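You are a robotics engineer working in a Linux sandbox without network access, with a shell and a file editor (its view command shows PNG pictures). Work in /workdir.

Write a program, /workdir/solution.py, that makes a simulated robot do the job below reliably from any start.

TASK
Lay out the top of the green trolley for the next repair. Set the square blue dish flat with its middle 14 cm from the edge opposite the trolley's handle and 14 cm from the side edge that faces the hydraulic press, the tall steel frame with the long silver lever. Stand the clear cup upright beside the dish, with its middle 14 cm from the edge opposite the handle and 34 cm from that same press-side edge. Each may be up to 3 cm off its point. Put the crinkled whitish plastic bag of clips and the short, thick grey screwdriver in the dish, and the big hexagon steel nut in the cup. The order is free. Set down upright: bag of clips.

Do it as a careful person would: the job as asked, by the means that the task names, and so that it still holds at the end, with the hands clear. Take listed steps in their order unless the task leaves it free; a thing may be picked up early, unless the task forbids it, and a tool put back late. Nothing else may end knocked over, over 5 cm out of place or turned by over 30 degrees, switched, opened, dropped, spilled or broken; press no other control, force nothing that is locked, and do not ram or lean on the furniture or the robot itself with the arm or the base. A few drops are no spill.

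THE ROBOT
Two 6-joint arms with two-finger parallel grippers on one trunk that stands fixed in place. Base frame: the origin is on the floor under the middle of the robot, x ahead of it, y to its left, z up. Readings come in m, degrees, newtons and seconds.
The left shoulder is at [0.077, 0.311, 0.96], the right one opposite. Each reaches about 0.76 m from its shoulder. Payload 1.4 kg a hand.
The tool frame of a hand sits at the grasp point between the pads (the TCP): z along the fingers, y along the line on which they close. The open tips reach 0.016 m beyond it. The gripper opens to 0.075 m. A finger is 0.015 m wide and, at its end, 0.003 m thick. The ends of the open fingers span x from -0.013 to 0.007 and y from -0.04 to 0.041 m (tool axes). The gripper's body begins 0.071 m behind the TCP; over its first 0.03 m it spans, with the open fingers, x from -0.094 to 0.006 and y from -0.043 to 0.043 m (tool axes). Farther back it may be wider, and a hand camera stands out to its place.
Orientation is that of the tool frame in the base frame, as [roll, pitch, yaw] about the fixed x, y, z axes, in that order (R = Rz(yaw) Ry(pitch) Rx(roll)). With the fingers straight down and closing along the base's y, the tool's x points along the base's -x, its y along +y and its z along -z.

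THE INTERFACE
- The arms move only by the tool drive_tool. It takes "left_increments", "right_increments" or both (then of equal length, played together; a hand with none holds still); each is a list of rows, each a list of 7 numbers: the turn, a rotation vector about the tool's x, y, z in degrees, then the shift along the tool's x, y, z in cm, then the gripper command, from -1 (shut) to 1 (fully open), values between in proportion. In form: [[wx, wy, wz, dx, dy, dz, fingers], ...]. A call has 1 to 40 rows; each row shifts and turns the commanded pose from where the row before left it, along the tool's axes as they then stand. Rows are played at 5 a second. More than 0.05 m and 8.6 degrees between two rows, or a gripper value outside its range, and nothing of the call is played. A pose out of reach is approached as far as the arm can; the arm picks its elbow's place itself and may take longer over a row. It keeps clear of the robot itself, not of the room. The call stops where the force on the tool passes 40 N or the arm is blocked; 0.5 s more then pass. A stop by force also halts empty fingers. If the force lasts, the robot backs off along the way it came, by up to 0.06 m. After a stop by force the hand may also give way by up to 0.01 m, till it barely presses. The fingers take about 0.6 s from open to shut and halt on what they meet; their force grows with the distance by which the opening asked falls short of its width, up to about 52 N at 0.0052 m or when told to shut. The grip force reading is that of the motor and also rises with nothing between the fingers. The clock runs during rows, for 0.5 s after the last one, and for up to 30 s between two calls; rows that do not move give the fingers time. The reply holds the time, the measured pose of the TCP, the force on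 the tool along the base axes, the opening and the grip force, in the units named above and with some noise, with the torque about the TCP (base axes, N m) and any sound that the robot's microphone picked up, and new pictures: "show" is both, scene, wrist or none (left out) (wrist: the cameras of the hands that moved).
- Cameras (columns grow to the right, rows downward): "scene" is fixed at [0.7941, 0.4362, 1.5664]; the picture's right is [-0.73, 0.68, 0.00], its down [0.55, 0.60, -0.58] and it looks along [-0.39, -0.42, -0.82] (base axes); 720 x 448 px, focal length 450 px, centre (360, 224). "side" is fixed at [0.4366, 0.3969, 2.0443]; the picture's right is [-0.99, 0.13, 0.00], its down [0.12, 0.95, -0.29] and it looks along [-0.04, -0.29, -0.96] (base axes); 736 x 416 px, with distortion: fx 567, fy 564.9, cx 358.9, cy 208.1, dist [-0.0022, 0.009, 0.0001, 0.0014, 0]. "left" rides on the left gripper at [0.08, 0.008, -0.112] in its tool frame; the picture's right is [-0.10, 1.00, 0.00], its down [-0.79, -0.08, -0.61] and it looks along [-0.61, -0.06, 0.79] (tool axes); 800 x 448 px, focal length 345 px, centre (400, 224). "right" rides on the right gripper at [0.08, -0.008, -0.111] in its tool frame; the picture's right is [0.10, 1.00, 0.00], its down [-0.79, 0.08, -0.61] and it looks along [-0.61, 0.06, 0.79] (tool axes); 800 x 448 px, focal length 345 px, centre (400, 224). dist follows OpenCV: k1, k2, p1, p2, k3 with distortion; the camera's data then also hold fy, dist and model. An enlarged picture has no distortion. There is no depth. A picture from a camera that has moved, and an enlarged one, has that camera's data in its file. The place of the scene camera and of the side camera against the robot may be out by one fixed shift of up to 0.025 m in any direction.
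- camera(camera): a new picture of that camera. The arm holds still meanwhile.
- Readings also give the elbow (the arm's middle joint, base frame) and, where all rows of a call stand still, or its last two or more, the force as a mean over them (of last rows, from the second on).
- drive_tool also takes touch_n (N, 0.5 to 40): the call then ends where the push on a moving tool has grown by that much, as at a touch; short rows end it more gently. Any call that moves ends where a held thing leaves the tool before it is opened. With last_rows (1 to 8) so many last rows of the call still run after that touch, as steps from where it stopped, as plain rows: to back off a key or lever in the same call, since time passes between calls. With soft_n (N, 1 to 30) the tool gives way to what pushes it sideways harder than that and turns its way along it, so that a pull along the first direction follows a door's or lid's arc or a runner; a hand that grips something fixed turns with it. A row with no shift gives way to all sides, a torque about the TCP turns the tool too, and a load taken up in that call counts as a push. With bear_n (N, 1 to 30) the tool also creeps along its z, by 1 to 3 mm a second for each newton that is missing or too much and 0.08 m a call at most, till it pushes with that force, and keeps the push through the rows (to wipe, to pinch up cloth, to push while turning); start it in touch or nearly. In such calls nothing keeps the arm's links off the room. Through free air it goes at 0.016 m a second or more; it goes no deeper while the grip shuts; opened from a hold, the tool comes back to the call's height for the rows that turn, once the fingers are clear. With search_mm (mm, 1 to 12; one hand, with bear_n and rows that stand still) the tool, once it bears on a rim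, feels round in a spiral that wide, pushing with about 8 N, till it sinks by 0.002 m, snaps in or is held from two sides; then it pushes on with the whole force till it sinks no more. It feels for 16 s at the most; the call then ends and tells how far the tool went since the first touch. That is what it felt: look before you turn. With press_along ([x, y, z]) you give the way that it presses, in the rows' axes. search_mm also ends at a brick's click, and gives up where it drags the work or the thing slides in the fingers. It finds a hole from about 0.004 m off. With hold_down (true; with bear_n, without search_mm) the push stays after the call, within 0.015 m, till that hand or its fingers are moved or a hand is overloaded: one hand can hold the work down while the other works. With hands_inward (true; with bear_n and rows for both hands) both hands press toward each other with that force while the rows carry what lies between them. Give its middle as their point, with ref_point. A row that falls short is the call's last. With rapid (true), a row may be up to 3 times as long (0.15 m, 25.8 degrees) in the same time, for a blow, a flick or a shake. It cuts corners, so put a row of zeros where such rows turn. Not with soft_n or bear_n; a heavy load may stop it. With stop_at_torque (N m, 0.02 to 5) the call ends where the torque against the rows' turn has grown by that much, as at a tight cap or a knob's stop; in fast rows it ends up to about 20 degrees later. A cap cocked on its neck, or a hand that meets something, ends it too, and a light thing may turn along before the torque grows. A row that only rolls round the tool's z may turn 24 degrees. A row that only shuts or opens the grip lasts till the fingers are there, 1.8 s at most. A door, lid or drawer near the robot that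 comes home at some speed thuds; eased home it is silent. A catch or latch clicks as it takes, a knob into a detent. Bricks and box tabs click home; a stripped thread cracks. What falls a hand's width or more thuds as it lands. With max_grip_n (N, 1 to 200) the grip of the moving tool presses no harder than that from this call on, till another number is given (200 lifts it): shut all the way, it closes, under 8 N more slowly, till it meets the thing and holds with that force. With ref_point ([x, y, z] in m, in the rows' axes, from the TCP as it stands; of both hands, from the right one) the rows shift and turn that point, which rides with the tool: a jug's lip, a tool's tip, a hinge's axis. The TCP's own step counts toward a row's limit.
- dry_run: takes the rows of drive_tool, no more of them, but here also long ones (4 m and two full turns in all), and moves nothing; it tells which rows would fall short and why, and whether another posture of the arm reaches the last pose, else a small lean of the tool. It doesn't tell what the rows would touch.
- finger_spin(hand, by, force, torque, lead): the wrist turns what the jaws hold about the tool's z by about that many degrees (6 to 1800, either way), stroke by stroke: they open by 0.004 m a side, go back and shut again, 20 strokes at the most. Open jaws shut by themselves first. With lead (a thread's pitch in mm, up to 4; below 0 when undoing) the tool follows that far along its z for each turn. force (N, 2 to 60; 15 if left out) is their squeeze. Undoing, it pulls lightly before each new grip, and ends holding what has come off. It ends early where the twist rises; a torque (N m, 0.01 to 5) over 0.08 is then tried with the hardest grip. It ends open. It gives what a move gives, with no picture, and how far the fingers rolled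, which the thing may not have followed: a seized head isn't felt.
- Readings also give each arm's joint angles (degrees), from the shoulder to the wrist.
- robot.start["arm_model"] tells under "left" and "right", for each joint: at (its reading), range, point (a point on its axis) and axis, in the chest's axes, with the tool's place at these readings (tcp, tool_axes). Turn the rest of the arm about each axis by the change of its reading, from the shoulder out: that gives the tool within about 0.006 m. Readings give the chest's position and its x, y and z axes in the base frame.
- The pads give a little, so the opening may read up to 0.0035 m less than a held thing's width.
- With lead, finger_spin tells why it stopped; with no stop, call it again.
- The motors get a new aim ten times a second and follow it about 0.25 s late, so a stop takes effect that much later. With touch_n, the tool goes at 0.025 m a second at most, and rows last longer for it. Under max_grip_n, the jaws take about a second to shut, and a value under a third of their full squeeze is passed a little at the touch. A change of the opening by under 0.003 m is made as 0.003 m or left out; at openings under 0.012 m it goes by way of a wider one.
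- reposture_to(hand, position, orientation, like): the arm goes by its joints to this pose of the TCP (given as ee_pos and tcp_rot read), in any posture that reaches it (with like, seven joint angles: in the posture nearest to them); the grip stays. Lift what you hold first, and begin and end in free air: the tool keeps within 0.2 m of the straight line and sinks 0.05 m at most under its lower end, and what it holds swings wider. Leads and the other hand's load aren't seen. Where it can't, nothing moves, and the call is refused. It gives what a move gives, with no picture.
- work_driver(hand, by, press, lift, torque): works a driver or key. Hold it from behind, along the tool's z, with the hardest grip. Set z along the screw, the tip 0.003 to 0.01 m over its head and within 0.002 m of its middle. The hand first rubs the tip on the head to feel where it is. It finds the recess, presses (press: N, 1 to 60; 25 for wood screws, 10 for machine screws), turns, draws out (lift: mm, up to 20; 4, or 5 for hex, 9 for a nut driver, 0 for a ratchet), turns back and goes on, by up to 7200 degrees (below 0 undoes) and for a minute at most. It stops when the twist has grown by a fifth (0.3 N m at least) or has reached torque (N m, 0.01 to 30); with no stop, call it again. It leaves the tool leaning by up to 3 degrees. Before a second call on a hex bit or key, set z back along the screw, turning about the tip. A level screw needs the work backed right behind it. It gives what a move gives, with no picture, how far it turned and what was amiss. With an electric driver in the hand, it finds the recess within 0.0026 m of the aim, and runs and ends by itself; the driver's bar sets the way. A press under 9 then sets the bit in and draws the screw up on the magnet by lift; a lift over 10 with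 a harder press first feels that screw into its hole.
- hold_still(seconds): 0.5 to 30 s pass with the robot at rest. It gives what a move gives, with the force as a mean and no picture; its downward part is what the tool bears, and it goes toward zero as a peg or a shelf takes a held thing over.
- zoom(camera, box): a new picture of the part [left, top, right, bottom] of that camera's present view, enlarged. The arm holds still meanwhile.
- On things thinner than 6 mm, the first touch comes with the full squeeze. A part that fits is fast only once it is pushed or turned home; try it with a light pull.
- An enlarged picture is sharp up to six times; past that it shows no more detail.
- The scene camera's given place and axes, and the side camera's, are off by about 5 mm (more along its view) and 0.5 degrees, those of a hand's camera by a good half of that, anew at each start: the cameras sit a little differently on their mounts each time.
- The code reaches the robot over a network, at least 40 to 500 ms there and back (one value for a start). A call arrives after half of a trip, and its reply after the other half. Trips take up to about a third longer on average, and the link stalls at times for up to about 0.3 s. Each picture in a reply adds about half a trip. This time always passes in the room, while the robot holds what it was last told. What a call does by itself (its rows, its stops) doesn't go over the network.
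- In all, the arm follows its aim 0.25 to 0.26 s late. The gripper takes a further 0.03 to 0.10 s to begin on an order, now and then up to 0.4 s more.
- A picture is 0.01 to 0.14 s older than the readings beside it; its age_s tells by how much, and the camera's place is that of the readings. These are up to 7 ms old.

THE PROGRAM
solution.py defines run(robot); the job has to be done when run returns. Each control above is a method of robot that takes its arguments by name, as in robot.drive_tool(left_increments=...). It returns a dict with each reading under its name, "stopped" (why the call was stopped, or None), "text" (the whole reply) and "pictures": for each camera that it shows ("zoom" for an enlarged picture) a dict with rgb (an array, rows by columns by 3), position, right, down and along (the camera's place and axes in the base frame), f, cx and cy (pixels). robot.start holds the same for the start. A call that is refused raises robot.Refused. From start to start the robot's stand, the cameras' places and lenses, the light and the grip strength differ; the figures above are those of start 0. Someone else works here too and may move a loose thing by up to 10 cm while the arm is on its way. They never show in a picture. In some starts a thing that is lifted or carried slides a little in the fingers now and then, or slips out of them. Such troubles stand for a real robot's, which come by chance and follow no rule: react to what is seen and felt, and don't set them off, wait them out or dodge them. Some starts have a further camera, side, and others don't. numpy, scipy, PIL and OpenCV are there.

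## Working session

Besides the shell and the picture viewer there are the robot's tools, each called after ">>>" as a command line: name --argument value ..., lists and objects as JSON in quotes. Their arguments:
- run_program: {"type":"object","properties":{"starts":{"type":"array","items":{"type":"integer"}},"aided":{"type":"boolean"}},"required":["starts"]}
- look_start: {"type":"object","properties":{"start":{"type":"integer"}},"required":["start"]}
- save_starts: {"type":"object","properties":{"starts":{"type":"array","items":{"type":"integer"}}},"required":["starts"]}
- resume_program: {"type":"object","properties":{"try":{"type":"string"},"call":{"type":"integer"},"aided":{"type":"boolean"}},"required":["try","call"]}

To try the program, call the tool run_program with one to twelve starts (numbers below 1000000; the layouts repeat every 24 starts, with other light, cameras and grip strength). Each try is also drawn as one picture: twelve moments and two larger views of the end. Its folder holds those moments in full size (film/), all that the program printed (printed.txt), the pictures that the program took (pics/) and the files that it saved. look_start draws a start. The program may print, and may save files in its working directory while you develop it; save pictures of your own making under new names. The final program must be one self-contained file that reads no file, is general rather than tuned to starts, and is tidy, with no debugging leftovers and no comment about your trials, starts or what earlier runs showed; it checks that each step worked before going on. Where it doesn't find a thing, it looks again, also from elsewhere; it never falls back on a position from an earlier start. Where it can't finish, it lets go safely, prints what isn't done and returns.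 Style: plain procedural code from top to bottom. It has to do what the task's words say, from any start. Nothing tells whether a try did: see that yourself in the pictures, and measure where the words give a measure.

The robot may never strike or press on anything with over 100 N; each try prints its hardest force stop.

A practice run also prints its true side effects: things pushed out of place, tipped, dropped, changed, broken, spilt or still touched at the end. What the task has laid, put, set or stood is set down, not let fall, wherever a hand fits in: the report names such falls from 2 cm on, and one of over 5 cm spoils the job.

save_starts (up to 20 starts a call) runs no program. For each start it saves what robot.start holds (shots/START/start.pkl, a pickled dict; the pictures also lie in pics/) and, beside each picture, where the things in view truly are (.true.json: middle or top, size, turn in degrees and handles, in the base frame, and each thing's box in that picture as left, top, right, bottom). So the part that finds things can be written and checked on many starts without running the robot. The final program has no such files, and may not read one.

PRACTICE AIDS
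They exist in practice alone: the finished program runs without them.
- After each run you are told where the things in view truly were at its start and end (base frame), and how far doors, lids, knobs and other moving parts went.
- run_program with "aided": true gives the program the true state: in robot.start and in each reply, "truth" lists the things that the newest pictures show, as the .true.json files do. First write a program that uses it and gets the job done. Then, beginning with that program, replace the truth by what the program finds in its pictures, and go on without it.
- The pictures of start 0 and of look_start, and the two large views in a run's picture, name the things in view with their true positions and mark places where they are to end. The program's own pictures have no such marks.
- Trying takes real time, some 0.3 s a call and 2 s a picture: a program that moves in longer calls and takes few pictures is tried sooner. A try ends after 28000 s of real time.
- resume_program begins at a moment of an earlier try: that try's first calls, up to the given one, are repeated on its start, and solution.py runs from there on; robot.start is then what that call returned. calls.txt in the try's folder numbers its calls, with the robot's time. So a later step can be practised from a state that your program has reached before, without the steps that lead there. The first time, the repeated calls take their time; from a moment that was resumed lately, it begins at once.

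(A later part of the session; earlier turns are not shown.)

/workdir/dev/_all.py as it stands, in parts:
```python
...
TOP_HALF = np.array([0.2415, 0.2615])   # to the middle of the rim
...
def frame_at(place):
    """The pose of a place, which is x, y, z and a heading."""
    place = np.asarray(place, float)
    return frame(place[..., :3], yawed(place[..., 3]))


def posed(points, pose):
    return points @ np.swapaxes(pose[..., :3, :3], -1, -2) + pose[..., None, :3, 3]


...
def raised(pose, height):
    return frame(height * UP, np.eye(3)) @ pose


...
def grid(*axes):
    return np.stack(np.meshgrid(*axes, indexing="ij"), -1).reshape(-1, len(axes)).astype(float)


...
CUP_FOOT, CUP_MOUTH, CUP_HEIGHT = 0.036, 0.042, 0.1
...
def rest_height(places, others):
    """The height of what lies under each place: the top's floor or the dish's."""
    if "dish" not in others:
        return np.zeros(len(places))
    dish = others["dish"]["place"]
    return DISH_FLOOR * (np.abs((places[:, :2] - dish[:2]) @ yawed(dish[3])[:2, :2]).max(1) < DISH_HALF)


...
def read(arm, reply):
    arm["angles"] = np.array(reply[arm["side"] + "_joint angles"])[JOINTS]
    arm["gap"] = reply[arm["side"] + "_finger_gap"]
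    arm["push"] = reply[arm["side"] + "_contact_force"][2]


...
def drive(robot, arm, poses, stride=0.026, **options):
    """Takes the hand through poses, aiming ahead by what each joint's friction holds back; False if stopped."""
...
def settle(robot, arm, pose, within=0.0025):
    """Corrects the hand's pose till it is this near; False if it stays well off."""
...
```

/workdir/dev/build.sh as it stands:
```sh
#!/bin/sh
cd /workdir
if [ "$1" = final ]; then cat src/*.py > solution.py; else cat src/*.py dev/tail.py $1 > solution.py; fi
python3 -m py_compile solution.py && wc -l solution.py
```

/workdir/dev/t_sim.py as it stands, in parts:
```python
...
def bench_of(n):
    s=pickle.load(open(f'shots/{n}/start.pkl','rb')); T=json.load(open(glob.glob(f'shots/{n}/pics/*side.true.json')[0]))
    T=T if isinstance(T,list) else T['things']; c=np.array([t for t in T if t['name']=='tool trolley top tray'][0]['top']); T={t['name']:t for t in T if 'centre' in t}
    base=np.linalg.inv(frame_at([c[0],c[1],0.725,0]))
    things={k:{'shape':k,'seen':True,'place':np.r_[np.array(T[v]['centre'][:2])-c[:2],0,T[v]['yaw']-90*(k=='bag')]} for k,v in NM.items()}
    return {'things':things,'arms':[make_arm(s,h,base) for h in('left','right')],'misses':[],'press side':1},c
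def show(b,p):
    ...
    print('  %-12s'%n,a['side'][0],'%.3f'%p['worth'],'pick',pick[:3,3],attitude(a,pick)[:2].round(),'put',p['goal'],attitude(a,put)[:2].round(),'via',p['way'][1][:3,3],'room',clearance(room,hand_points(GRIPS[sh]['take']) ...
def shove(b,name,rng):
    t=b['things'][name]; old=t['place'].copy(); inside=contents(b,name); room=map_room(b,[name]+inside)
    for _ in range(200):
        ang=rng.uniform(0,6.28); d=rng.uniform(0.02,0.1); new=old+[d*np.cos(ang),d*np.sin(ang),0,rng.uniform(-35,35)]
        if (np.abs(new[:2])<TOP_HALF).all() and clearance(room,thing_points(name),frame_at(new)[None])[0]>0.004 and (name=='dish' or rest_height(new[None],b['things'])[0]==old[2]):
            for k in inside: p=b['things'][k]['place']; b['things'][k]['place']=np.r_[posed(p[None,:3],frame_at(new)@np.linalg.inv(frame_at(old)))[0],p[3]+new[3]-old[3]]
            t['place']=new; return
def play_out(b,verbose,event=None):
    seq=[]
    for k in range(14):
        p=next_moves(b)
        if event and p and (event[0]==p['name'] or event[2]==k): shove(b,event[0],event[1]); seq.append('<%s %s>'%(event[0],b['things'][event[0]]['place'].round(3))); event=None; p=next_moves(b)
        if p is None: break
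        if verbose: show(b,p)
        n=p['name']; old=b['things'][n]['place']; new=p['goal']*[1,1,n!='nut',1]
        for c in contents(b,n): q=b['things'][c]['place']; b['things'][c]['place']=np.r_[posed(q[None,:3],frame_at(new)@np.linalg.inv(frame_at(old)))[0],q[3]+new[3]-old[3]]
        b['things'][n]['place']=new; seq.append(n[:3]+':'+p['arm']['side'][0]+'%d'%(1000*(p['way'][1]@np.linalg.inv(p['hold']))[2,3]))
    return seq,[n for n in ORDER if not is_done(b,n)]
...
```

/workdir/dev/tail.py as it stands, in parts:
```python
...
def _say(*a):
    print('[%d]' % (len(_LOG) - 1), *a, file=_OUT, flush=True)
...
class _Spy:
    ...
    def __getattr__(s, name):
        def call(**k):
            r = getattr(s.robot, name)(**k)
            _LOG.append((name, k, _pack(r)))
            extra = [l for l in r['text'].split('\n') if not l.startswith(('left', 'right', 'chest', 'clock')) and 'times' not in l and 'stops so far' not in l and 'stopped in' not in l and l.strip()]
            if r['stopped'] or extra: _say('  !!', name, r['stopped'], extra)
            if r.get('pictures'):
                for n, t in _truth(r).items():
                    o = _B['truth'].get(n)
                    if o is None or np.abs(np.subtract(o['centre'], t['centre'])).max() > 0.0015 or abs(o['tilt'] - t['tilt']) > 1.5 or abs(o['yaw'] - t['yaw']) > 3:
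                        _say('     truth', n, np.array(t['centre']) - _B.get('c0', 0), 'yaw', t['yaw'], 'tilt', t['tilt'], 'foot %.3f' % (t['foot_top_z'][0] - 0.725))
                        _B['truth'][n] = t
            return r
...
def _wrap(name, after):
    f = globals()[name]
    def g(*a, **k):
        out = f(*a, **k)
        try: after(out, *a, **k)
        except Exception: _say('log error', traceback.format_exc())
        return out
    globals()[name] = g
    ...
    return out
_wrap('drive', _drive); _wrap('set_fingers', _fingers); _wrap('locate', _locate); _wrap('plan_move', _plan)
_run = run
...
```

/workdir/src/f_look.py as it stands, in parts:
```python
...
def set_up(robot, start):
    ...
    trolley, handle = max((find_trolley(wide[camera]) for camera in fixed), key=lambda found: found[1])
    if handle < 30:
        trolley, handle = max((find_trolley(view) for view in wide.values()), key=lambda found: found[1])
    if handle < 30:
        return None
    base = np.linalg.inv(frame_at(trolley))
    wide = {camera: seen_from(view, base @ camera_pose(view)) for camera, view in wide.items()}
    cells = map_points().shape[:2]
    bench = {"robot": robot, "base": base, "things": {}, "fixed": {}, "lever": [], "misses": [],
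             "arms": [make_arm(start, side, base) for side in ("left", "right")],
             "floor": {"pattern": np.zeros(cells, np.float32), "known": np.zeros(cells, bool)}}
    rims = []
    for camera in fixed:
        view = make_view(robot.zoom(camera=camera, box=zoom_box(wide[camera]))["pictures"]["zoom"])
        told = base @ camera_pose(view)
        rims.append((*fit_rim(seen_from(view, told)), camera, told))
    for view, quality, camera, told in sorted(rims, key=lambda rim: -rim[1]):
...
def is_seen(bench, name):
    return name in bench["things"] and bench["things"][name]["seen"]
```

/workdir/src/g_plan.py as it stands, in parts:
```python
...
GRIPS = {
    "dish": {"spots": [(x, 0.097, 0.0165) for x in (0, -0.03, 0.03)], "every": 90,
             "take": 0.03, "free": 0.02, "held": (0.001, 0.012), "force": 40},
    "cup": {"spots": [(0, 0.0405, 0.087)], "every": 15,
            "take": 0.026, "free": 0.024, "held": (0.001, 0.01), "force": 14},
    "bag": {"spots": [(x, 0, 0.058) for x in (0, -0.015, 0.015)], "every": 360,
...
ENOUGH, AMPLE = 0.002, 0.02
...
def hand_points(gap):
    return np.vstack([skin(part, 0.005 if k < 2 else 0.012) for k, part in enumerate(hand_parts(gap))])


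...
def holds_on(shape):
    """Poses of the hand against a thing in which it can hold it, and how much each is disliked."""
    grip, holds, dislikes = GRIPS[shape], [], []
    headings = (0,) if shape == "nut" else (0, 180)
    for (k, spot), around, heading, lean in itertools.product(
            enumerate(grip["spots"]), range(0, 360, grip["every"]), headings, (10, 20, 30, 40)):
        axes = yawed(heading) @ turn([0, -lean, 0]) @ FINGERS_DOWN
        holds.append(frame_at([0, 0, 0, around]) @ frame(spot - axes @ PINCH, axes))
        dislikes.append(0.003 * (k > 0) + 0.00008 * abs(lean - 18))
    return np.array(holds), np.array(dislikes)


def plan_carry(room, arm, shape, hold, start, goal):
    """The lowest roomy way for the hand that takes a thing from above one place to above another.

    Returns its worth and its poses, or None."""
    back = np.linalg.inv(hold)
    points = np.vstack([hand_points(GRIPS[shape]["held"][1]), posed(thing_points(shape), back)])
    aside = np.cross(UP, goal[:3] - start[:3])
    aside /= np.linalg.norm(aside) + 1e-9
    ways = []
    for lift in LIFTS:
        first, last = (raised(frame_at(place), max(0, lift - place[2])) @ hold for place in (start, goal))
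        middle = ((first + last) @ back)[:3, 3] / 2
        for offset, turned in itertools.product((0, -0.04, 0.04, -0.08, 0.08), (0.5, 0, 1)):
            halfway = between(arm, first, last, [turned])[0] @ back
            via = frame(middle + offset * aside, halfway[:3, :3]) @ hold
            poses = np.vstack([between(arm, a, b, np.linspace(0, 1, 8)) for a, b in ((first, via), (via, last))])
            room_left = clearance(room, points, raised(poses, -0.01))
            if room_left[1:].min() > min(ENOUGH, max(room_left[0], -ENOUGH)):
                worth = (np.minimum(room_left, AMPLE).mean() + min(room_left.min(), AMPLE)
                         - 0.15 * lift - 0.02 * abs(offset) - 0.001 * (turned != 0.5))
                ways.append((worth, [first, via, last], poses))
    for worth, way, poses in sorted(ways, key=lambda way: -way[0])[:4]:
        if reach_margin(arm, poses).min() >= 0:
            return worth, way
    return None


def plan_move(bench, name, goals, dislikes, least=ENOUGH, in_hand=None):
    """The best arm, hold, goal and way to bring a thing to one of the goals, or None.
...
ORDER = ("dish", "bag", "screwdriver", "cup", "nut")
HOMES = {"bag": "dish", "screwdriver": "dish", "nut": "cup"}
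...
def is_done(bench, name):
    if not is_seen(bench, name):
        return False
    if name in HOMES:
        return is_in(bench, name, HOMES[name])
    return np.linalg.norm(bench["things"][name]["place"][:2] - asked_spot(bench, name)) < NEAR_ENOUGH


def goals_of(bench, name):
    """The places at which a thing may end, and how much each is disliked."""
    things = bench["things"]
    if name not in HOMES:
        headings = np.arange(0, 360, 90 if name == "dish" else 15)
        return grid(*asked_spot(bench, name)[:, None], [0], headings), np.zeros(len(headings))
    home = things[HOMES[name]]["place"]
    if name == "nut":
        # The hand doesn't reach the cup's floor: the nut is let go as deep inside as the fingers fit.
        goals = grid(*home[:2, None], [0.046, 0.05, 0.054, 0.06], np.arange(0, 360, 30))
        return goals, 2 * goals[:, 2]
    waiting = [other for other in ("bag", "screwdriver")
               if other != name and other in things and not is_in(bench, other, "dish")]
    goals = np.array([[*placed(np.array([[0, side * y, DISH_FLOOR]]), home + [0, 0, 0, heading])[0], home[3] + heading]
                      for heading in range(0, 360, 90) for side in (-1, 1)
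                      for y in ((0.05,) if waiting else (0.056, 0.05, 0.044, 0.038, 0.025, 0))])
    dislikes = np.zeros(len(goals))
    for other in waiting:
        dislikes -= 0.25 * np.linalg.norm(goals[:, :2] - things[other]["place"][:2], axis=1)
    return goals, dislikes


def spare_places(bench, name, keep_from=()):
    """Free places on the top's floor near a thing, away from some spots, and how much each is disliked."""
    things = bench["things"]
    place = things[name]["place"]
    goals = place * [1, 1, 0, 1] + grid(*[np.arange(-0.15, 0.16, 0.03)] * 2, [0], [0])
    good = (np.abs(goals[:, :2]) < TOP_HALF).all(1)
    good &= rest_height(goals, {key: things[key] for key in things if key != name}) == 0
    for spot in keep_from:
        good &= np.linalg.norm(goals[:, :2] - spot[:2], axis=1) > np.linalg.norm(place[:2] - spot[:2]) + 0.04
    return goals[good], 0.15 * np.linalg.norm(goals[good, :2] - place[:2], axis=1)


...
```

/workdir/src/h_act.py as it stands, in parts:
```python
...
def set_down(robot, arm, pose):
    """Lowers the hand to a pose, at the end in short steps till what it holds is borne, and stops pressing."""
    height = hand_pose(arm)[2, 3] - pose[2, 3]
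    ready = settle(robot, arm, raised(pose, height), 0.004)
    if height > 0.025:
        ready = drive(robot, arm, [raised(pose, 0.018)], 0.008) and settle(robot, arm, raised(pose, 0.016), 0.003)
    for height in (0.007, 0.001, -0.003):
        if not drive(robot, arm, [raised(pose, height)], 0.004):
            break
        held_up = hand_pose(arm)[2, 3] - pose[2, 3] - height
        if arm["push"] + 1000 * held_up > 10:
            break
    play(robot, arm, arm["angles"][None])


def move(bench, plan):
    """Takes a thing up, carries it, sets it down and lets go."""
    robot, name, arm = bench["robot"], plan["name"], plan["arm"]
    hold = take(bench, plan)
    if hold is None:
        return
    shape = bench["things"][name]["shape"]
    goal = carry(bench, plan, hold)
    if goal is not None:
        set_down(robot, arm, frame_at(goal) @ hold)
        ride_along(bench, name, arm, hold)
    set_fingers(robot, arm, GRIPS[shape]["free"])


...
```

```bash
cd /workdir && python3 - <<'EOF'
def sub(path,a,b):
    s=open(path).read(); assert s.count(a)==1,(path,a,s.count(a)); open(path,'w').write(s.replace(a,b))
sub('dev/t_sim.py',"""T=json.load(open(glob.glob(f'shots/{n}/pics/*side.true.json')[0]))
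    T=T if isinstance(T,list) else T['things'];""","""T=[json.load(open(f)) for f in glob.glob(f'shots/{n}/pics/*.true.json')]
    T=[t for x in T for t in (x if isinstance(x,list) else x['things'])];""")
sub('src/g_plan.py','''        # The hand doesn't reach the cup's floor: the nut is let go as deep inside as the fingers fit.
        goals = grid(*home[:2, None], [0.046, 0.05, 0.054, 0.06], np.arange(0, 360, 30))
        return goals, 2 * goals[:, 2]
''','''        return grid(*home[:2, None], [CUP_HEIGHT + 0.02], np.arange(0, 360, 30)), np.zeros(12)
''')
sub('src/g_plan.py','''def spare_places(''','''def deep_in_cup(above, hold):
    """The lowest place for the nut, from one above the cup's middle, at which the opened fingers clear the wall."""
    points = posed(hand_points(GRIPS["nut"]["free"]), frame_at(above * [0, 0, 0, 1]) @ hold)
    shifts = grid(*[np.arange(-0.012, 0.013, 0.002)] * 2)
    outside = np.linalg.norm(points[:, :2] + shifts[:, None], axis=-1) > CUP_MOUTH - 0.005
    heights = CUP_HEIGHT + 0.003 - np.where(outside, points[:, 2], 1).min(1)
    best = np.argmin(heights + 0.2 * np.linalg.norm(shifts, axis=1))
    return np.r_[above[:2] + shifts[best], heights[best], above[3]]


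def spare_places(''')
sub('src/h_act.py','''    if goal is not None:
        set_down''','''    if goal is not None:
        if goal[2] > CUP_HEIGHT:
            goal = deep_in_cup(goal, hold)
        set_down''')
sub('src/h_act.py','''    ready = settle(robot, arm, raised(pose, height), 0.004)
    if height > 0.025:
        ready = drive(robot, arm, [raised(pose, 0.018)], 0.008) and settle(robot, arm, raised(pose, 0.016), 0.003)
''','''    settle(robot, arm, raised(pose, height), 0.004)
    if height > 0.025 and drive(robot, arm, [raised(pose, 0.019)], 0.008, touch_n=16):
        settle(robot, arm, raised(pose, 0.016), 0.003)
''')
sub('dev/t_sim.py',"def shove(","    if n=='nut': print('     deep',deep_in_cup(p['goal'],p['hold']))\ndef shove(")
EOF
python3 dev/t_sim.py; (python3 dev/t_sim.py 0 45 > dev/sim_a.txt & python3 dev/t_sim.py 45 90 > dev/sim_b.txt; wait); cat dev/sim_a.txt dev/sim_b.txt | grep -v 'dis:l18.*bag:.4[45].*scr:r4[45].*cup:.18.*nut:.120 $'
```

```text
0 [0.515 0.035 0.725]
  dish         l 0.096 pick [-0.012  0.136  0.024] [-90. -10.] put [-0.105  0.126  0.     0.   ] [-90. -10.] via [-0.107  0.132  0.042] room [0.036] [0.021] reach [18. 32.]
  bag          l 0.187 pick [-0.07  -0.136  0.065] [  0. -30.] put [-0.105  0.175  0.003  0.   ] [  0. -30.] via [-0.169  0.01   0.11 ] room [0.041] [0.054] reach [13. 32.]
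  screwdriver  r 0.072 pick [-0.091 -0.214  0.023] [  4. -20.] put [-0.105  0.075  0.003  0.   ] [  0. -20.] via [-0.142 -0.072  0.068] room [0.011] [0.014] reach [28. 12.]
  cup          r 0.096 pick [ 0.022 -0.103  0.095] [-15. -20.] put [-0.105 -0.075  0.     0.   ] [-15. -20.] via [-0.048 -0.108  0.113] room [0.045] [0.161] reach [12. 25.]
  nut          l 0.079 pick [-0.179 -0.138  0.031] [ 30. -40.] put [-0.105 -0.075  0.12   0.   ] [ 30. -40.] via [-0.145 -0.107  0.151] room [0.034] [0.177] reach [14. 15.]
     deep [-0.101 -0.073  0.059  0.   ]
(['dis:l18', 'bag:l45', 'scr:r44', 'cup:r18', 'nut:l120'], []) 7s
0 <dish [ 0.093  0.116  0.    25.018]> dis:l120 bag:l45 scr:r44 cup:r18 nut:l120 
45 <dish [ 0.005  0.121  0.    21.818]> dis:l45 bag:l45 scr:r44 cup:r18 nut:l120 Traceback (most recent call last):
  File "/workdir/dev/t_sim.py", line 34, in <module>
    b,c=bench_of(n); t0=time.time(); print(n,c); print(play_out(b,True),'%.0fs'%(time.time()-t0))
        ~~~~~~~~^^^
  File "/workdir/dev/t_sim.py", line 6, in bench_of
    things={k:{'shape':k,'seen':True,'place':np.r_[np.array(T[v]['centre'][:2])-c[:2],0,T[v]['yaw']-90*(k=='bag')]} for k,v in NM.items()}
                                                            ~^^^
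KeyError: 'open carton'
Traceback (most recent call last):
  File "/workdir/dev/t_sim.py", line 37, in <module>
    rng=np.random.default_rng(seed); b,c=bench_of(seed%3); seq,left=play_out(b,len(sys.argv)>3,(ORDER[seed//3%5],rng,rng.integers(0,8)))
                                         ~~~~~~~~^^^^^^^^
  File "/workdir/dev/t_sim.py", line 6, in bench_of
    things={k:{'shape':k,'seen':True,'place':np.r_[np.array(T[v]['centre'][:2])-c[:2],0,T[v]['yaw']-90*(k=='bag')]} for k,v in NM.items()}
                                                            ~^^^
KeyError: 'open carton'
Traceback (most recent call last):
  File "/workdir/dev/t_sim.py", line 37, in <module>
    rng=np.random.default_rng(seed); b,c=bench_of(seed%3); seq,left=play_out(b,len(sys.argv)>3,(ORDER[seed//3%5],rng,rng.integers(0,8)))
                                         ~~~~~~~~^^^^^^^^
  File "/workdir/dev/t_sim.py", line 6, in bench_of
    things={k:{'shape':k,'seen':True,'place':np.r_[np.array(T[v]['centre'][:2])-c[:2],0,T[v]['yaw']-90*(k=='bag')]} for k,v in NM.items()}
                                                            ~^^^
KeyError: 'open carton'
```

```bash
cd /workdir && for n in 0 1 2 3 4 5; do python3 - <<EOF
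import json,glob
T=[json.load(open(f)) for f in glob.glob('shots/$n/pics/*.true.json')]
T=[t for x in T for t in (x if isinstance(x,list) else x['things'])]
print($n,[t['top'] for t in T if t['name']=='tool trolley top tray'][0],sorted({(t['name'],tuple(t['centre'])) for t in T if 'centre' in t and 0.72<t['centre'][2]<0.85 and abs(t['centre'][1])<0.3}))
EOF
done
```

```text
0 [0.515, 0.035, 0.725] [('bag of clips', (0.449, -0.101, 0.778)), ('mixing cup', (0.55, -0.03, 0.775)), ('nut', (0.34, -0.1, 0.738)), ('open carton', (0.645, -0.175, 0.792)), ('stubby screwdriver', (0.432, -0.178, 0.743)), ('weight tray', (0.6, 0.17, 0.737)), ('worn brake pad', (0.645, -0.179, 0.751))]
1 [0.565, -0.015, 0.725] [('bag of clips', (0.499, -0.151, 0.778)), ('mixing cup', (0.6, -0.08, 0.775)), ('nut', (0.39, -0.15, 0.738)), ('stubby screwdriver', (0.482, -0.228, 0.743)), ('weight tray', (0.65, 0.12, 0.737))]
2 [0.515, -0.015, 0.725] [('bag of clips', (0.449, -0.151, 0.778)), ('mixing cup', (0.55, -0.08, 0.775)), ('nut', (0.34, -0.15, 0.738)), ('open carton', (0.645, -0.225, 0.792)), ('stubby screwdriver', (0.432, -0.228, 0.743)), ('weight tray', (0.6, 0.12, 0.737))]
3 [0.515, 0.035, 0.725] [('bag of clips', (0.449, -0.101, 0.778)), ('mixing cup', (0.55, -0.03, 0.775)), ('nut', (0.34, -0.1, 0.738)), ('stubby screwdriver', (0.432, -0.178, 0.743)), ('weight tray', (0.6, 0.17, 0.737))]
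4 [0.565, -0.015, 0.725] [('bag of clips', (0.499, -0.151, 0.778)), ('mixing cup', (0.6, -0.08, 0.775)), ('nut', (0.39, -0.15, 0.738)), ('stubby screwdriver', (0.482, -0.228, 0.743)), ('weight tray', (0.65, 0.12, 0.737))]
5 [0.515, -0.015, 0.725] [('bag of clips', (0.449, -0.151, 0.778)), ('mixing cup', (0.55, -0.08, 0.775)), ('nut', (0.34, -0.15, 0.738)), ('open carton', (0.645, -0.225, 0.792)), ('stubby screwdriver', (0.432, -0.228, 0.743)), ('weight tray', (0.6, 0.12, 0.737)), ('worn brake pad', (0.645, -0.229, 0.751))]
```

```bash
cd /workdir && python3 - <<'EOF'
import json,glob,collections,numpy as np
C=collections.defaultdict(list)
for n in range(40):
    T=[json.load(open(f)) for f in glob.glob(f'shots/{n}/pics/*.true.json')]
    T=[t for x in T for t in (x if isinstance(x,list) else x['things'])]
    c=np.array([t['top'] for t in T if t['name']=='tool trolley top tray'][0])
    for k in {(t['name'],tuple((np.array(t['centre'])-c).round(2).tolist()),t['yaw']) for t in T if 'centre' in t and 0.72<t['centre'][2]<0.9 and np.abs(np.array(t['centre'])-c)[:2].max()<0.27}: C[k].append(n)
for k,v in sorted(C.items()): print(k,len(v),v if len(v)<30 else '')
EOF
```

```text
('bag of clips', (-0.07, -0.14, 0.05), 90.0) 40 
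('mixing cup', (0.04, -0.06, 0.05), 0.0) 40 
('nut', (-0.18, -0.14, 0.01), 0.0) 28 [0, 2, 3, 5, 6, 8, 9, 11, 13, 15, 16, 17, 18, 19, 20, 21, 22, 23, 24, 26, 27, 29, 30, 32, 33, 35, 37, 39]
('nut', (-0.17, -0.14, 0.01), 0.0) 12 [1, 4, 7, 10, 12, 14, 25, 28, 31, 34, 36, 38]
('open carton', (0.13, -0.21, 0.07), 2.0) 22 [0, 2, 5, 6, 8, 9, 13, 15, 16, 17, 18, 19, 20, 22, 23, 26, 27, 29, 32, 35, 37, 39]
('stubby screwdriver', (-0.08, -0.21, 0.02), 4.0) 40 
('weight tray', (0.08, 0.14, 0.01), 0.0) 28 [0, 2, 3, 5, 6, 8, 9, 11, 13, 15, 16, 17, 18, 19, 20, 21, 22, 23, 24, 26, 27, 29, 30, 32, 33, 35, 37, 39]
('weight tray', (0.09, 0.14, 0.01), 0.0) 12 [1, 4, 7, 10, 12, 14, 25, 28, 31, 34, 36, 38]
('worn brake pad', (0.13, -0.21, 0.03), 2.0) 18 [0, 5, 6, 8, 9, 13, 15, 16, 17, 19, 20, 22, 26, 27, 32, 35, 37, 39]
```

```bash
cd /workdir && python3 - <<'EOF'
def sub(path,a,b):
    s=open(path).read(); assert s.count(a)==1,(path,a,s.count(a)); open(path,'w').write(s.replace(a,b))
sub('dev/t_sim.py',"    base=np.linalg","    T['open carton']={'centre':c+[0.13,-0.21,0],'yaw':2}\n    base=np.linalg")
sub('src/g_plan.py','''0.00008 * abs(lean - 18))''','''(0.001 if shape == "nut" else 0.00008) * abs(lean - 18))''')
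EOF
python3 dev/t_sim.py; (python3 dev/t_sim.py 0 45 > dev/sim_a.txt & python3 dev/t_sim.py 45 90 > dev/sim_b.txt; wait); cat dev/sim_a.txt dev/sim_b.txt | grep -v 'dis:.18.*bag:.4[45].*scr:.4[45].*cup:.1[78].*nut:.1[12]. $'
```

```text
0 [0.515 0.035 0.725]
  dish         l 0.096 pick [-0.012  0.136  0.024] [-90. -10.] put [-0.105  0.126  0.     0.   ] [-90. -10.] via [-0.107  0.132  0.042] room [0.036] [0.021] reach [18. 32.]
  bag          l 0.187 pick [-0.07  -0.136  0.065] [  0. -30.] put [-0.105  0.175  0.003  0.   ] [  0. -30.] via [-0.169  0.01   0.11 ] room [0.041] [0.054] reach [13. 32.]
  screwdriver  r 0.072 pick [-0.091 -0.214  0.023] [  4. -20.] put [-0.105  0.075  0.003  0.   ] [  0. -20.] via [-0.142 -0.072  0.068] room [0.011] [0.014] reach [28. 12.]
  cup          r 0.096 pick [ 0.022 -0.103  0.095] [-15. -20.] put [-0.105 -0.075  0.     0.   ] [-15. -20.] via [-0.048 -0.108  0.113] room [0.045] [0.161] reach [12. 25.]
  nut          l 0.072 pick [-0.174 -0.134  0.033] [-120.  -10.] put [-0.105 -0.075  0.12  30.   ] [-90. -10.] via [-0.14  -0.103  0.153] room [0.023] [0.178] reach [15. 11.]
     deep [-0.105 -0.071  0.047 30.   ]
(['dis:l18', 'bag:l45', 'scr:r44', 'cup:r18', 'nut:l120'], []) 7s
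1 [ 0.565 -0.015  0.725]
  dish         l 0.093 pick [-0.012  0.136  0.024] [-90. -10.] put [-0.105  0.126  0.     0.   ] [-90. -10.] via [-0.107  0.132  0.042] room [0.036] [0.021] reach [ 8. 27.]
  bag          r 0.181 pick [-0.071 -0.136  0.064] [  0. -40.] put [-0.105  0.175  0.003  0.   ] [  0. -40.] via [-0.17   0.01   0.109] room [0.051] [0.054] reach [28.  6.]
  screwdriver  r 0.072 pick [-0.091 -0.214  0.023] [  4. -20.] put [-0.105  0.075  0.003  0.   ] [  0. -20.] via [-0.142 -0.072  0.068] room [0.011] [0.014] reach [25. 13.]
  cup          r 0.095 pick [ 0.011 -0.032  0.094] [ 30. -30.] put [-0.105 -0.075  0.     0.   ] [ 30. -30.] via [-0.059 -0.037  0.112] room [0.113] [0.174] reach [13. 26.]
  nut          r 0.067 pick [-0.178 -0.137  0.032] [ 30. -30.] put [-0.105 -0.075  0.12   0.   ] [ 30. -30.] via [-0.144 -0.107  0.152] room [0.019] [0.179] reach [33. 24.]
     deep [-0.097 -0.071  0.048  0.   ]
(['dis:l18', 'bag:r45', 'scr:r44', 'cup:r17', 'nut:r120'], []) 6s
2 [ 0.515 -0.015  0.725]
  dish         l 0.096 pick [-0.012  0.136  0.024] [-90. -10.] put [-0.105  0.126  0.     0.   ] [-90. -10.] via [-0.107  0.132  0.042] room [0.036] [0.021] reach [16. 30.]
  bag          r 0.186 pick [-0.071 -0.136  0.064] [  0. -40.] put [-0.105  0.175  0.003  0.   ] [  0. -40.] via [-0.17   0.01   0.109] room [0.051] [0.054] reach [31. 12.]
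  screwdriver  r 0.072 pick [-0.091 -0.214  0.023] [  4. -20.] put [-0.105  0.075  0.003  0.   ] [  0. -20.] via [-0.142 -0.072  0.068] room [0.011] [0.014] reach [29. 17.]
  cup          r 0.096 pick [ 0.012 -0.031  0.095] [ 30. -20.] put [-0.105 -0.075  0.     0.   ] [ 30. -20.] via [-0.058 -0.036  0.113] room [0.117] [0.174] reach [13. 25.]
  nut          r 0.067 pick [-0.178 -0.137  0.032] [ 30. -30.] put [-0.105 -0.075  0.12   0.   ] [ 30. -30.] via [-0.144 -0.107  0.152] room [0.019] [0.179] reach [29. 27.]
     deep [-0.097 -0.071  0.048  0.   ]
(['dis:l18', 'bag:r45', 'scr:r44', 'cup:r18', 'nut:r120'], []) 6s
0 <dish [ 0.093  0.116  0.    25.018]> dis:l120 bag:l45 scr:r44 cup:r18 nut:l120 
5 dis:l18 <bag [ 0.025 -0.151  0.    24.096]> bag:r120 scr:r44 cup:r18 nut:r120 
11 dis:l18 <cup [ -0.033  -0.065   0.    -32.992]> scr:r120 nut:r120 bag:l120 cup:r18 
15 <dish [ 0.056  0.121  0.    15.314]> dis:l45 bag:l45 scr:r44 cup:r18 nut:l120 
16 <dish [ 0.069  0.12   0.    26.224]> dis:l120 bag:r45 scr:r44 cup:r17 nut:r120 
18 dis:l18 <bag [-0.002 -0.148  0.    10.102]> bag:r120 scr:r45 cup:r18 nut:l120 
21 dis:l18 bag:l45 <screwdriver [-0.009 -0.15   0.    16.319]> scr:r120 cup:r18 nut:l120 
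24 dis:l18 bag:l45 scr:r44 <cup [-0.02  -0.028  0.     0.448]> cup:l45 nut:l120 
31 <dish [  0.075   0.114   0.    -31.415]> dis:l45 bag:r45 scr:r44 cup:r17 nut:r120 
32 <dish [  0.04    0.113   0.    -12.395]> dis:l17 bag:r45 scr:r44 cup:r18 nut:r120 
35 <bag [-0.05  -0.125  0.    -3.27 ]> dis:l18 bag:l120 scr:r44 cup:r18 nut:r120 
37 dis:l18 <screwdriver [-0.08  -0.19   0.    -6.007]> bag:r60 scr:r45 cup:r17 nut:r120 
42 <nut [-0.094 -0.08   0.    18.28 ]> dis:l18 bag:l45 scr:r44 nut:r120 cup:r18 
45 <dish [ 0.005  0.121  0.    21.818]> dis:l45 bag:l45 scr:r44 cup:r18 nut:l120 
46 <dish [0.109 0.124 0.    9.046]> dis:l17 bag:r45 scr:r44 cup:r17 nut:r120 
47 <dish [  0.086   0.078   0.    -27.739]> dis:l120 bag:r45 scr:r44 cup:r18 nut:r120 
48 dis:l18 <bag [-0.045 -0.12   0.    -1.727]> bag:l120 scr:r44 cup:r18 nut:l120 
49 <bag [-0.078 -0.153  0.    19.343]> dis:l18 bag:r60 scr:r44 cup:r17 nut:r120 
50 dis:l18 <bag [ -0.014  -0.14    0.    -12.008]> bag:r120 scr:r44 cup:r18 nut:r120 
53 dis:l18 bag:r45 <screwdriver [-0.025 -0.168  0.    26.348]> scr:r120 cup:r18 nut:r120 
61 <dish [ 0.063  0.103  0.    -2.449]> dis:l17 bag:r45 scr:r44 cup:r17 nut:r120 
62 <dish [  0.095   0.116   0.    -19.935]> dis:l45 bag:r45 scr:r44 cup:r18 nut:r120 
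63 dis:l18 <bag [-0.03  -0.138  0.     0.37 ]> bag:l120 scr:r44 cup:r18 nut:l120 
69 <cup [-0.049 -0.052  0.     3.124]> dis:l18 scr:r120 nut:l120 LEFT ['bag', 'cup']
75 <dish [ 0.032  0.122  0.    -2.664]> dis:l17 bag:l45 scr:r44 cup:r18 nut:l120 
80 dis:l18 <bag [-0.043 -0.133  0.     6.63 ]> bag:r120 scr:r44 cup:r18 nut:r120 
83 dis:l18 bag:r45 <screwdriver [-0.015 -0.194  0.    -9.476]> scr:r150 cup:r18 nut:r120 
```

```bash
cd /workdir && python3 - <<'EOF'
def sub(path,a,b):
    s=open(path).read(); assert s.count(a)==1,(path,a,s.count(a)); open(path,'w').write(s.replace(a,b))
s=open('src/g_plan.py').read()
a=s.index('def spare_places')
s=s[:a]+'''def spare_places(bench, name, keep_from=None):
    """Free places on the top's floor near a thing, farther than it is from a spot, and how much each is disliked."""
    things = bench["things"]
    place = things[name]["place"]
    goals = place * [1, 1, 0, 1] + grid(*[np.arange(-0.15, 0.16, 0.03)] * 2, [0], [0])
    good = (np.abs(goals[:, :2]) < TOP_HALF).all(1)
    good &= rest_height(goals, {key: things[key] for key in things if key != name}) == 0
    if keep_from is not None:
        good &= np.linalg.norm(goals[:, :2] - keep_from[:2], axis=1) > np.linalg.norm((place - keep_from)[:2]) + 0.05
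    return goals[good], 0.15 * np.linalg.norm(goals[good, :2] - place[:2], axis=1)


def plan_clearing(bench, name):
    """A plan that sets another thing aside so that this one can be brought home, or None."""
    things = bench["things"]
    for spot in (things[name]["place"], goals_of(bench, name)[0].mean(0)):
        others = [other for other in ORDER if other != name and is_seen(bench, other)]
        for other in sorted(others, key=lambda other: np.linalg.norm((things[other]["place"] - spot)[:2]))[:2]:
            plan = plan_move(bench, other, *spare_places(bench, other, spot))
            if plan is not None:
                after = {**bench, "things": {**things, other: {**things[other], "place": plan["goal"]}}}
                if plan_move(after, name, *goals_of(after, name)) is not None:
                    return plan
    return None


def plan_next(bench):
    """The plan for the first waiting thing that can be brought home, else for one that is in its way; or None."""
    waiting = [name for name in ORDER if not is_done(bench, name)
               and is_seen(bench, name) and is_seen(bench, HOMES.get(name, name))]
    waiting.sort(key=lambda name: name != bench["cleared for"])
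    for name in waiting:
        plan = plan_move(bench, name, *goals_of(bench, name))
        if plan is not None:
            return plan
    for name in waiting:
        plan = plan_move(bench, name, *goals_of(bench, name), least=-ENOUGH) or plan_clearing(bench, name)
        if plan is not None:
            bench["cleared for"] = name
            return plan
    return None


'''
s=s.replace("(0, -0.04, 0.04, -0.08, 0.08), (0.5, 0, 1)","(0, -0.02, 0.02, -0.045, 0.045, -0.08, 0.08), (0.5, 0, 1)")
open('src/g_plan.py','w').write(s)
sub('src/h_act.py','next_moves','plan_next')
sub('src/f_look.py','"misses": [],','"misses": [], "cleared for": None,')
s=open('dev/t_sim.py').read().replace('next_moves','plan_next').replace("'misses':[],","'misses':[],'cleared for':None,"); open('dev/t_sim.py','w').write(s)
s=open('dev/tail.py').read()
s=s.replace("""            if r['stopped'] or extra: _say('  !!', name, r['stopped'], extra)""","""            extra = [l for l in extra if 'stops so far' not in l and l.strip() not in str(r['stopped'])]
            if r['stopped'] or extra: _say('  !!', name, r['stopped'], extra)""")
s=s.replace("if not l.startswith(('left', 'right', 'chest', 'clock')) and 'times' not in l","if not l.startswith(('left', 'right', 'chest', 'clock')) and 'times' not in l")
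s=s.replace("_wrap('drive', _drive)","_wrap('cup_is_filled', lambda out, *a: _say('cup filled', out)); _wrap('drive', _drive)")
open('dev/tail.py','w').write(s)
EOF
python3 dev/t_sim.py 69 70; sh dev/build.sh
cat > dev/tr.sh <<'EOF'
#!/bin/sh
# short form of a trace
grep -E 'PLAN|!!|MOVED|fingers 0 |truth|Error|Traceback|filled|None|NONE' /workdir/runs/$1/trace.txt | cut -c1-${2:-190} | sed 's/  */ /g'
EOF
chmod +x dev/tr.sh
```

```text
69 <cup [-0.049 -0.052  0.     3.124]> dis:l18 scr:r120 nut:l120 cup:l17 bag:r60 cup:l17 
1395 solution.py
```

>>> run_program --starts '[1,2,3]' --aided true

```text
start 1: the program ran to its end; ended at 309 s after 187 calls; force stops 0; side effects: none; picture: runs/008_start1/film.png
truly, at the start (base frame, m): weight tray middle [0.65, 0.12, 0.737], turned 0.0 degrees; tool trolley top tray top [0.565, -0.015, 0.725], turned 0.0 degrees; bag of clips middle [0.499, -0.151, 0.778], turned 90.0 degrees; weight tray top [0.65, 0.12, 0.728], turned 0.0 degrees; mixing cup middle [0.6, -0.08, 0.775], turned 0.0 degrees; nut middle [0.39, -0.15, 0.738], turned 0.0 degrees; stubby screwdriver middle [0.482, -0.228, 0.743], turned 4.0 degrees
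truly, at the end (base frame, m): weight tray middle [0.46, 0.111, 0.737], turned -1.0 degrees; tool trolley top tray top [0.565, -0.015, 0.725], turned 0.0 degrees; bag of clips middle [0.409, 0.115, 0.782], turned 178.0 degrees; weight tray top [0.46, 0.111, 0.728], turned -1.0 degrees; mixing cup middle [0.453, -0.092, 0.775], turned 8.0 degrees; nut middle [0.466, -0.085, 0.742], turned 1.0 degrees; stubby screwdriver middle [0.501, 0.108, 0.747], turned 89.0 degrees
truly, parts that move: hydraulic press pump lever turns from 0 (shut) to 20 (open) degrees: -0 at the start, -0 to -0 on the way, -0 at the end; hydraulic press release knob turns from 0 (shut) to 90 (open) degrees: 0 at the start, 0 to 0 on the way, 0 at the end
calls 188 real 681

start 2: the program ran to its end; ended at 295 s after 185 calls; force stops 0; side effects: none; picture: runs/008_start2/film.png
truly, at the start (base frame, m): weight tray middle [0.6, 0.12, 0.737], turned 0.0 degrees; tool trolley top tray top [0.515, -0.015, 0.725], turned 0.0 degrees; bag of clips middle [0.449, -0.151, 0.778], turned 90.0 degrees; weight tray top [0.6, 0.12, 0.728], turned 0.0 degrees; mixing cup middle [0.55, -0.08, 0.775], turned 0.0 degrees; nut middle [0.34, -0.15, 0.738], turned 0.0 degrees; stubby screwdriver middle [0.432, -0.228, 0.743], turned 4.0 degrees; hydraulic press pump lever middle [0.656, 0.302, 0.87], turned to -0.0 degrees (shut 0.0, open 20.0); open carton middle [0.645, -0.225, 0.792], turned 2.0 degrees
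truly, at the end (base frame, m): weight tray middle [0.411, 0.112, 0.737], turned 0.0 degrees; tool trolley top tray top [0.515, -0.015, 0.725], turned 0.0 degrees; bag of clips middle [0.407, 0.167, 0.782], turned 89.0 degrees; weight tray top [0.411, 0.112, 0.728], turned 0.0 degrees; mixing cup middle [0.407, -0.088, 0.775], turned -1.0 degrees; nut middle [0.423, -0.09, 0.742], turned 0.0 degrees; stubby screwdriver middle [0.409, 0.067, 0.747], turned 0.0 degrees; hydraulic press pump lever middle [0.656, 0.302, 0.87], turned to -0.0 degrees (shut 0.0, open 20.0)
truly, parts that move: hydraulic press pump lever turns from 0 (shut) to 20 (open) degrees: -0 at the start, -0 to -0 on the way, -0 at the end; hydraulic press release knob turns from 0 (shut) to 90 (open) degrees: 0 at the start, 0 to 0 on the way, 0 at the end
calls 186 real 654

start 3: the program ran to its end; ended at 415 s after 208 calls; force stops 0; side effects: none; picture: runs/008_start3/film.png
truly, at the start (base frame, m): weight tray middle [0.6, 0.17, 0.737], turned 0.0 degrees; tool trolley top tray top [0.515, 0.035, 0.725], turned 0.0 degrees; bag of clips middle [0.449, -0.101, 0.778], turned 90.0 degrees; weight tray top [0.6, 0.17, 0.728], turned 0.0 degrees; mixing cup middle [0.55, -0.03, 0.775], turned 0.0 degrees; nut middle [0.34, -0.1, 0.738], turned 0.0 degrees; stubby screwdriver middle [0.432, -0.178, 0.743], turned 4.0 degrees; hydraulic press pump lever middle [0.656, 0.352, 0.87], turned to -0.0 degrees (shut 0.0, open 20.0)
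truly, at the end (base frame, m): weight tray middle [0.411, 0.16, 0.737], turned -1.0 degrees; tool trolley top tray top [0.515, 0.035, 0.725], turned 0.0 degrees; bag of clips middle [0.416, 0.216, 0.782], turned 87.0 degrees; weight tray top [0.411, 0.16, 0.728], turned -1.0 degrees; mixing cup middle [0.407, -0.044, 0.775], turned -9.0 degrees; nut middle [0.417, -0.039, 0.742], turned -3.0 degrees; stubby screwdriver middle [0.41, 0.121, 0.747], turned 0.0 degrees
truly, parts that move: hydraulic press pump lever turns from 0 (shut) to 20 (open) degrees: -0 at the start, -0 to -0 on the way, -0 at the end; hydraulic press release knob turns from 0 (shut) to 90 (open) degrees: 0 at the start, 0 to 0 on the way, 0 at the end
calls 209 real 871
```

```bash
cd /workdir; for s in 1 2 3; do echo == $s; dev/tr.sh 008_start$s 170; done
```

```text
== 1
[8] PLAN dish [ 0.085 0.136 0. -0.277] left pick [-0.012 0.11 0.023] [-90. -30.] put [-0.202 0.1 0.023] [-90. -30.] via [-0.107 0.105 0.041]
[10] truth carton [ 0.13 -0.21 0.067] yaw 2.0 tilt 0 foot 0.000
[27] fingers 0 {'max_grip_n': 40} -> 0.0026 52.4 [-0.014 0.112 0.021]
[30] truth dish [-0.115 0.125 0.014] yaw -1.0 tilt 1 foot 0.000
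[42] truth dish [-0.105 0.126 0.012] yaw -1.0 tilt 0 foot 0.000
[45] PLAN bag [-0.066 -0.134 0. 1.01 ] right pick [-0.07 -0.134 0.065] [ 1. -30.] put [-0.155 0.125 0.068] [ 89. -30.] via [-0.189 -0.031 0.11 ]
[58] fingers 0 {'max_grip_n': 14} -> 0.0484 12.8 [-0.071 -0.134 0.064]
[61] truth bag [-0.138 0.127 0.097] yaw 177.0 tilt 1 foot 0.044
[75] truth bag [-0.156 0.13 0.057] yaw 178.0 tilt 0 foot 0.004
[78] PLAN screwdriver [-0.082 -0.213 0. 4.431] right pick [-0.105 -0.215 0.021] [ 4. -40.] put [-0.062 0.103 0.024] [ 89. -40.] via [-0.132 -0.057 0.066]
[91] fingers 0 {'max_grip_n': 25} -> 0.0414 22.0 [-0.103 -0.213 0.022]
[94] truth screwdriver [-0.056 0.122 0.058] yaw 90.0 tilt 1 foot 0.039
[113] truth screwdriver [-0.064 0.123 0.022] yaw 89.0 tilt 0 foot 0.004
[116] PLAN cup [ 0.035 -0.064 0. 0. ] right pick [ 0.031 -0.105 0.094] [ -0. -30.] put [-0.109 -0.115 0.094] [ -0. -30.] via [-0.039 -0.11 0.112]
[132] fingers 0 {'max_grip_n': 14} -> 0.0046 17.3 [ 0.028 -0.105 0.09 ]
[135] truth cup [-0.109 -0.079 0.071] yaw 7.0 tilt 1 foot 0.020
[146] truth cup [-0.109 -0.075 0.05 ] yaw 8.0 tilt 0 foot 0.000
[149] PLAN nut [-0.176 -0.135 0. 0. ] right pick [-0.179 -0.137 0.032] [ 30. -30.] put [-0.113 -0.076 0.152] [ 30. -30.] via [-0.146 -0.106 0.152]
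[164] fingers 0 {'max_grip_n': 30} -> 0.0321 30.9 [-0.179 -0.136 0.032]
[167] truth nut [-0.113 -0.075 0.135] yaw 0.0 tilt 0 foot 0.122
[184] truth cup [-0.112 -0.077 0.05 ] yaw 8.0 tilt 0 foot 0.000
[184] truth nut [-0.099 -0.07 0.017] yaw 1.0 tilt 0 foot 0.004
[187] cup filled True
== 2
[8] PLAN dish [ 0.085 0.135 0. -0.21 ] left pick [-0.012 0.137 0.024] [-90. -10.] put [-0.202 0.127 0.024] [-90. -10.] via [-0.107 0.132 0.042]
[22] fingers 0 {'max_grip_n': 40} -> 0.0029 35.5 [-0.012 0.135 0.026]
[25] truth dish [-0.114 0.129 0.022] yaw 0.0 tilt 3 foot 0.004
[40] truth dish [-0.104 0.127 0.012] yaw 0.0 tilt 0 foot 0.000
[43] PLAN bag [-0.066 -0.134 0. 1.765] right pick [-0.071 -0.134 0.064] [ 2. -40.] put [-0.11 0.177 0.067] [ 0. -40.] via [-0.17 0.012 0.109]
[57] fingers 0 {'max_grip_n': 14} -> 0.0482 15.4 [-0.068 -0.132 0.066]
[60] truth bag [-0.109 0.175 0.089] yaw 89.0 tilt 6 foot 0.029
[73] truth bag [-0.108 0.182 0.057] yaw 89.0 tilt 0 foot 0.004
[76] PLAN screwdriver [-0.082 -0.213 0. 3.618] right pick [-0.103 -0.214 0.023] [ 4. -20.] put [-0.125 0.083 0.026] [ -0. -20.] via [-0.134 -0.067 0.068]
[92] fingers 0 {'max_grip_n': 25} -> 0.0412 20.5 [-0.1 -0.214 0.025]
[95] truth screwdriver [-0.105 0.079 0.059] yaw 0.0 tilt 0 foot 0.040
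[108] truth screwdriver [-0.106 0.082 0.022] yaw 0.0 tilt 0 foot 0.004
[111] PLAN cup [ 0.035 -0.065 0. 0. ] right pick [ 0.012 -0.031 0.095] [ 30. -20.] put [-0.128 -0.041 0.095] [ 30. -20.] via [-0.058 -0.036 0.113]
[129] fingers 0 {'max_grip_n': 14} -> 0.0041 22.7 [ 0.012 -0.031 0.095]
[132] truth cup [-0.108 -0.074 0.069] yaw -2.0 tilt 1 foot 0.017
[143] truth cup [-0.107 -0.073 0.05 ] yaw -1.0 tilt 0 foot 0.000
[146] PLAN nut [-0.174 -0.134 0. 0. ] right pick [-0.177 -0.136 0.032] [ 30. -30.] put [-0.111 -0.075 0.152] [ 30. -30.] via [-0.144 -0.106 0.152]
[163] fingers 0 {'max_grip_n': 30} -> 0.0322 28.2 [-0.181 -0.138 0.031]
[166] truth nut [-0.111 -0.074 0.128] yaw 0.0 tilt 1 foot 0.114
[182] truth nut [-0.092 -0.075 0.017] yaw 0.0 tilt 0 foot 0.004
[185] cup filled True
== 3
[8] PLAN dish [ 0.085 0.137 0. -0.034] left pick [-0.012 0.138 0.024] [-90. -10.] put [-0.202 0.127 0.024] [-90. -10.] via [-0.107 0.133 0.042]
[10] truth carton [ 0.13 -0.21 0.067] yaw 2.0 tilt 0 foot 0.000
[22] fingers 0 {'max_grip_n': 40} -> 0.0028 35.2 [-0.015 0.138 0.022]
[25] truth dish [-0.116 0.129 0.022] yaw 0.0 tilt 3 foot 0.003
[40] truth dish [-0.104 0.125 0.012] yaw -1.0 tilt 0 foot 0.000
[43] PLAN bag [-0.066 -0.134 0. 1.892] left pick [-0.07 -0.134 0.065] [ 2. -30.] put [-0.108 0.176 0.068] [ -1. -30.] via [-0.168 0.012 0.11 ]
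[51] cup filled False
[62] fingers 0 {'max_grip_n': 14} -> 0.0487 14.9 [-0.069 -0.133 0.063]
[65] truth bag [-0.105 0.175 0.097] yaw 87.0 tilt 3 foot 0.043
[77] truth bag [-0.099 0.181 0.057] yaw 87.0 tilt 0 foot 0.004
[80] PLAN screwdriver [-0.083 -0.213 0. 3.573] right pick [-0.103 -0.214 0.023] [ 4. -20.] put [-0.125 0.082 0.026] [ -1. -20.] via [-0.134 -0.067 0.068]
[94] fingers 0 {'max_grip_n': 25} -> 0.0412 21.7 [-0.102 -0.212 0.022]
[97] truth screwdriver [-0.106 0.081 0.057] yaw -1.0 tilt 0 foot 0.038
[111] truth screwdriver [-0.105 0.086 0.022] yaw 0.0 tilt 0 foot 0.004
[114] PLAN cup [ 0.035 -0.064 0. 0. ] left pick [ 0.031 -0.024 0.094] [ 0. -30.] put [-0.109 -0.034 0.094] [ 0. -30.] via [-0.039 -0.029 0.112]
[118] cup filled False
[122] cup filled False
[126] fingers 0 {'max_grip_n': 14} -> 0.0045 15.9 [ 0.028 -0.026 0.093]
[129] truth cup [-0.108 -0.07 0.066] yaw -6.0 tilt 2 foot 0.014
[141] truth cup [-0.108 -0.078 0.05 ] yaw -6.0 tilt 0 foot 0.000
[144] PLAN nut [-0.176 -0.135 0. 0. ] left pick [-0.175 -0.134 0.033] [-120. -10.] put [-0.109 -0.075 0.153] [-90. -10.] via [-0.142 -0.105 0.153]
[152] cup filled False
[159] PLAN nut [-0.176 -0.135 0. 0. ] left pick [-0.174 -0.134 0.033] [-150. -10.] put [-0.109 -0.075 0.153] [-90. -10.] via [-0.142 -0.105 0.153]
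[167] cup filled False
[174] PLAN nut [-0.175 -0.135 0. 0. ] left pick [-0.178 -0.137 0.032] [ 30. -30.] put [-0.112 -0.079 0.152] [ 30. -30.] via [-0.145 -0.108 0.152]
[188] fingers 0 {'max_grip_n': 30} -> 0.0322 26.9 [-0.178 -0.137 0.03 ]
[191] truth nut [-0.111 -0.078 0.132] yaw 0.0 tilt 0 foot 0.118
[205] truth nut [-0.098 -0.074 0.017] yaw -3.0 tilt 0 foot 0.004
[208] cup filled True
```

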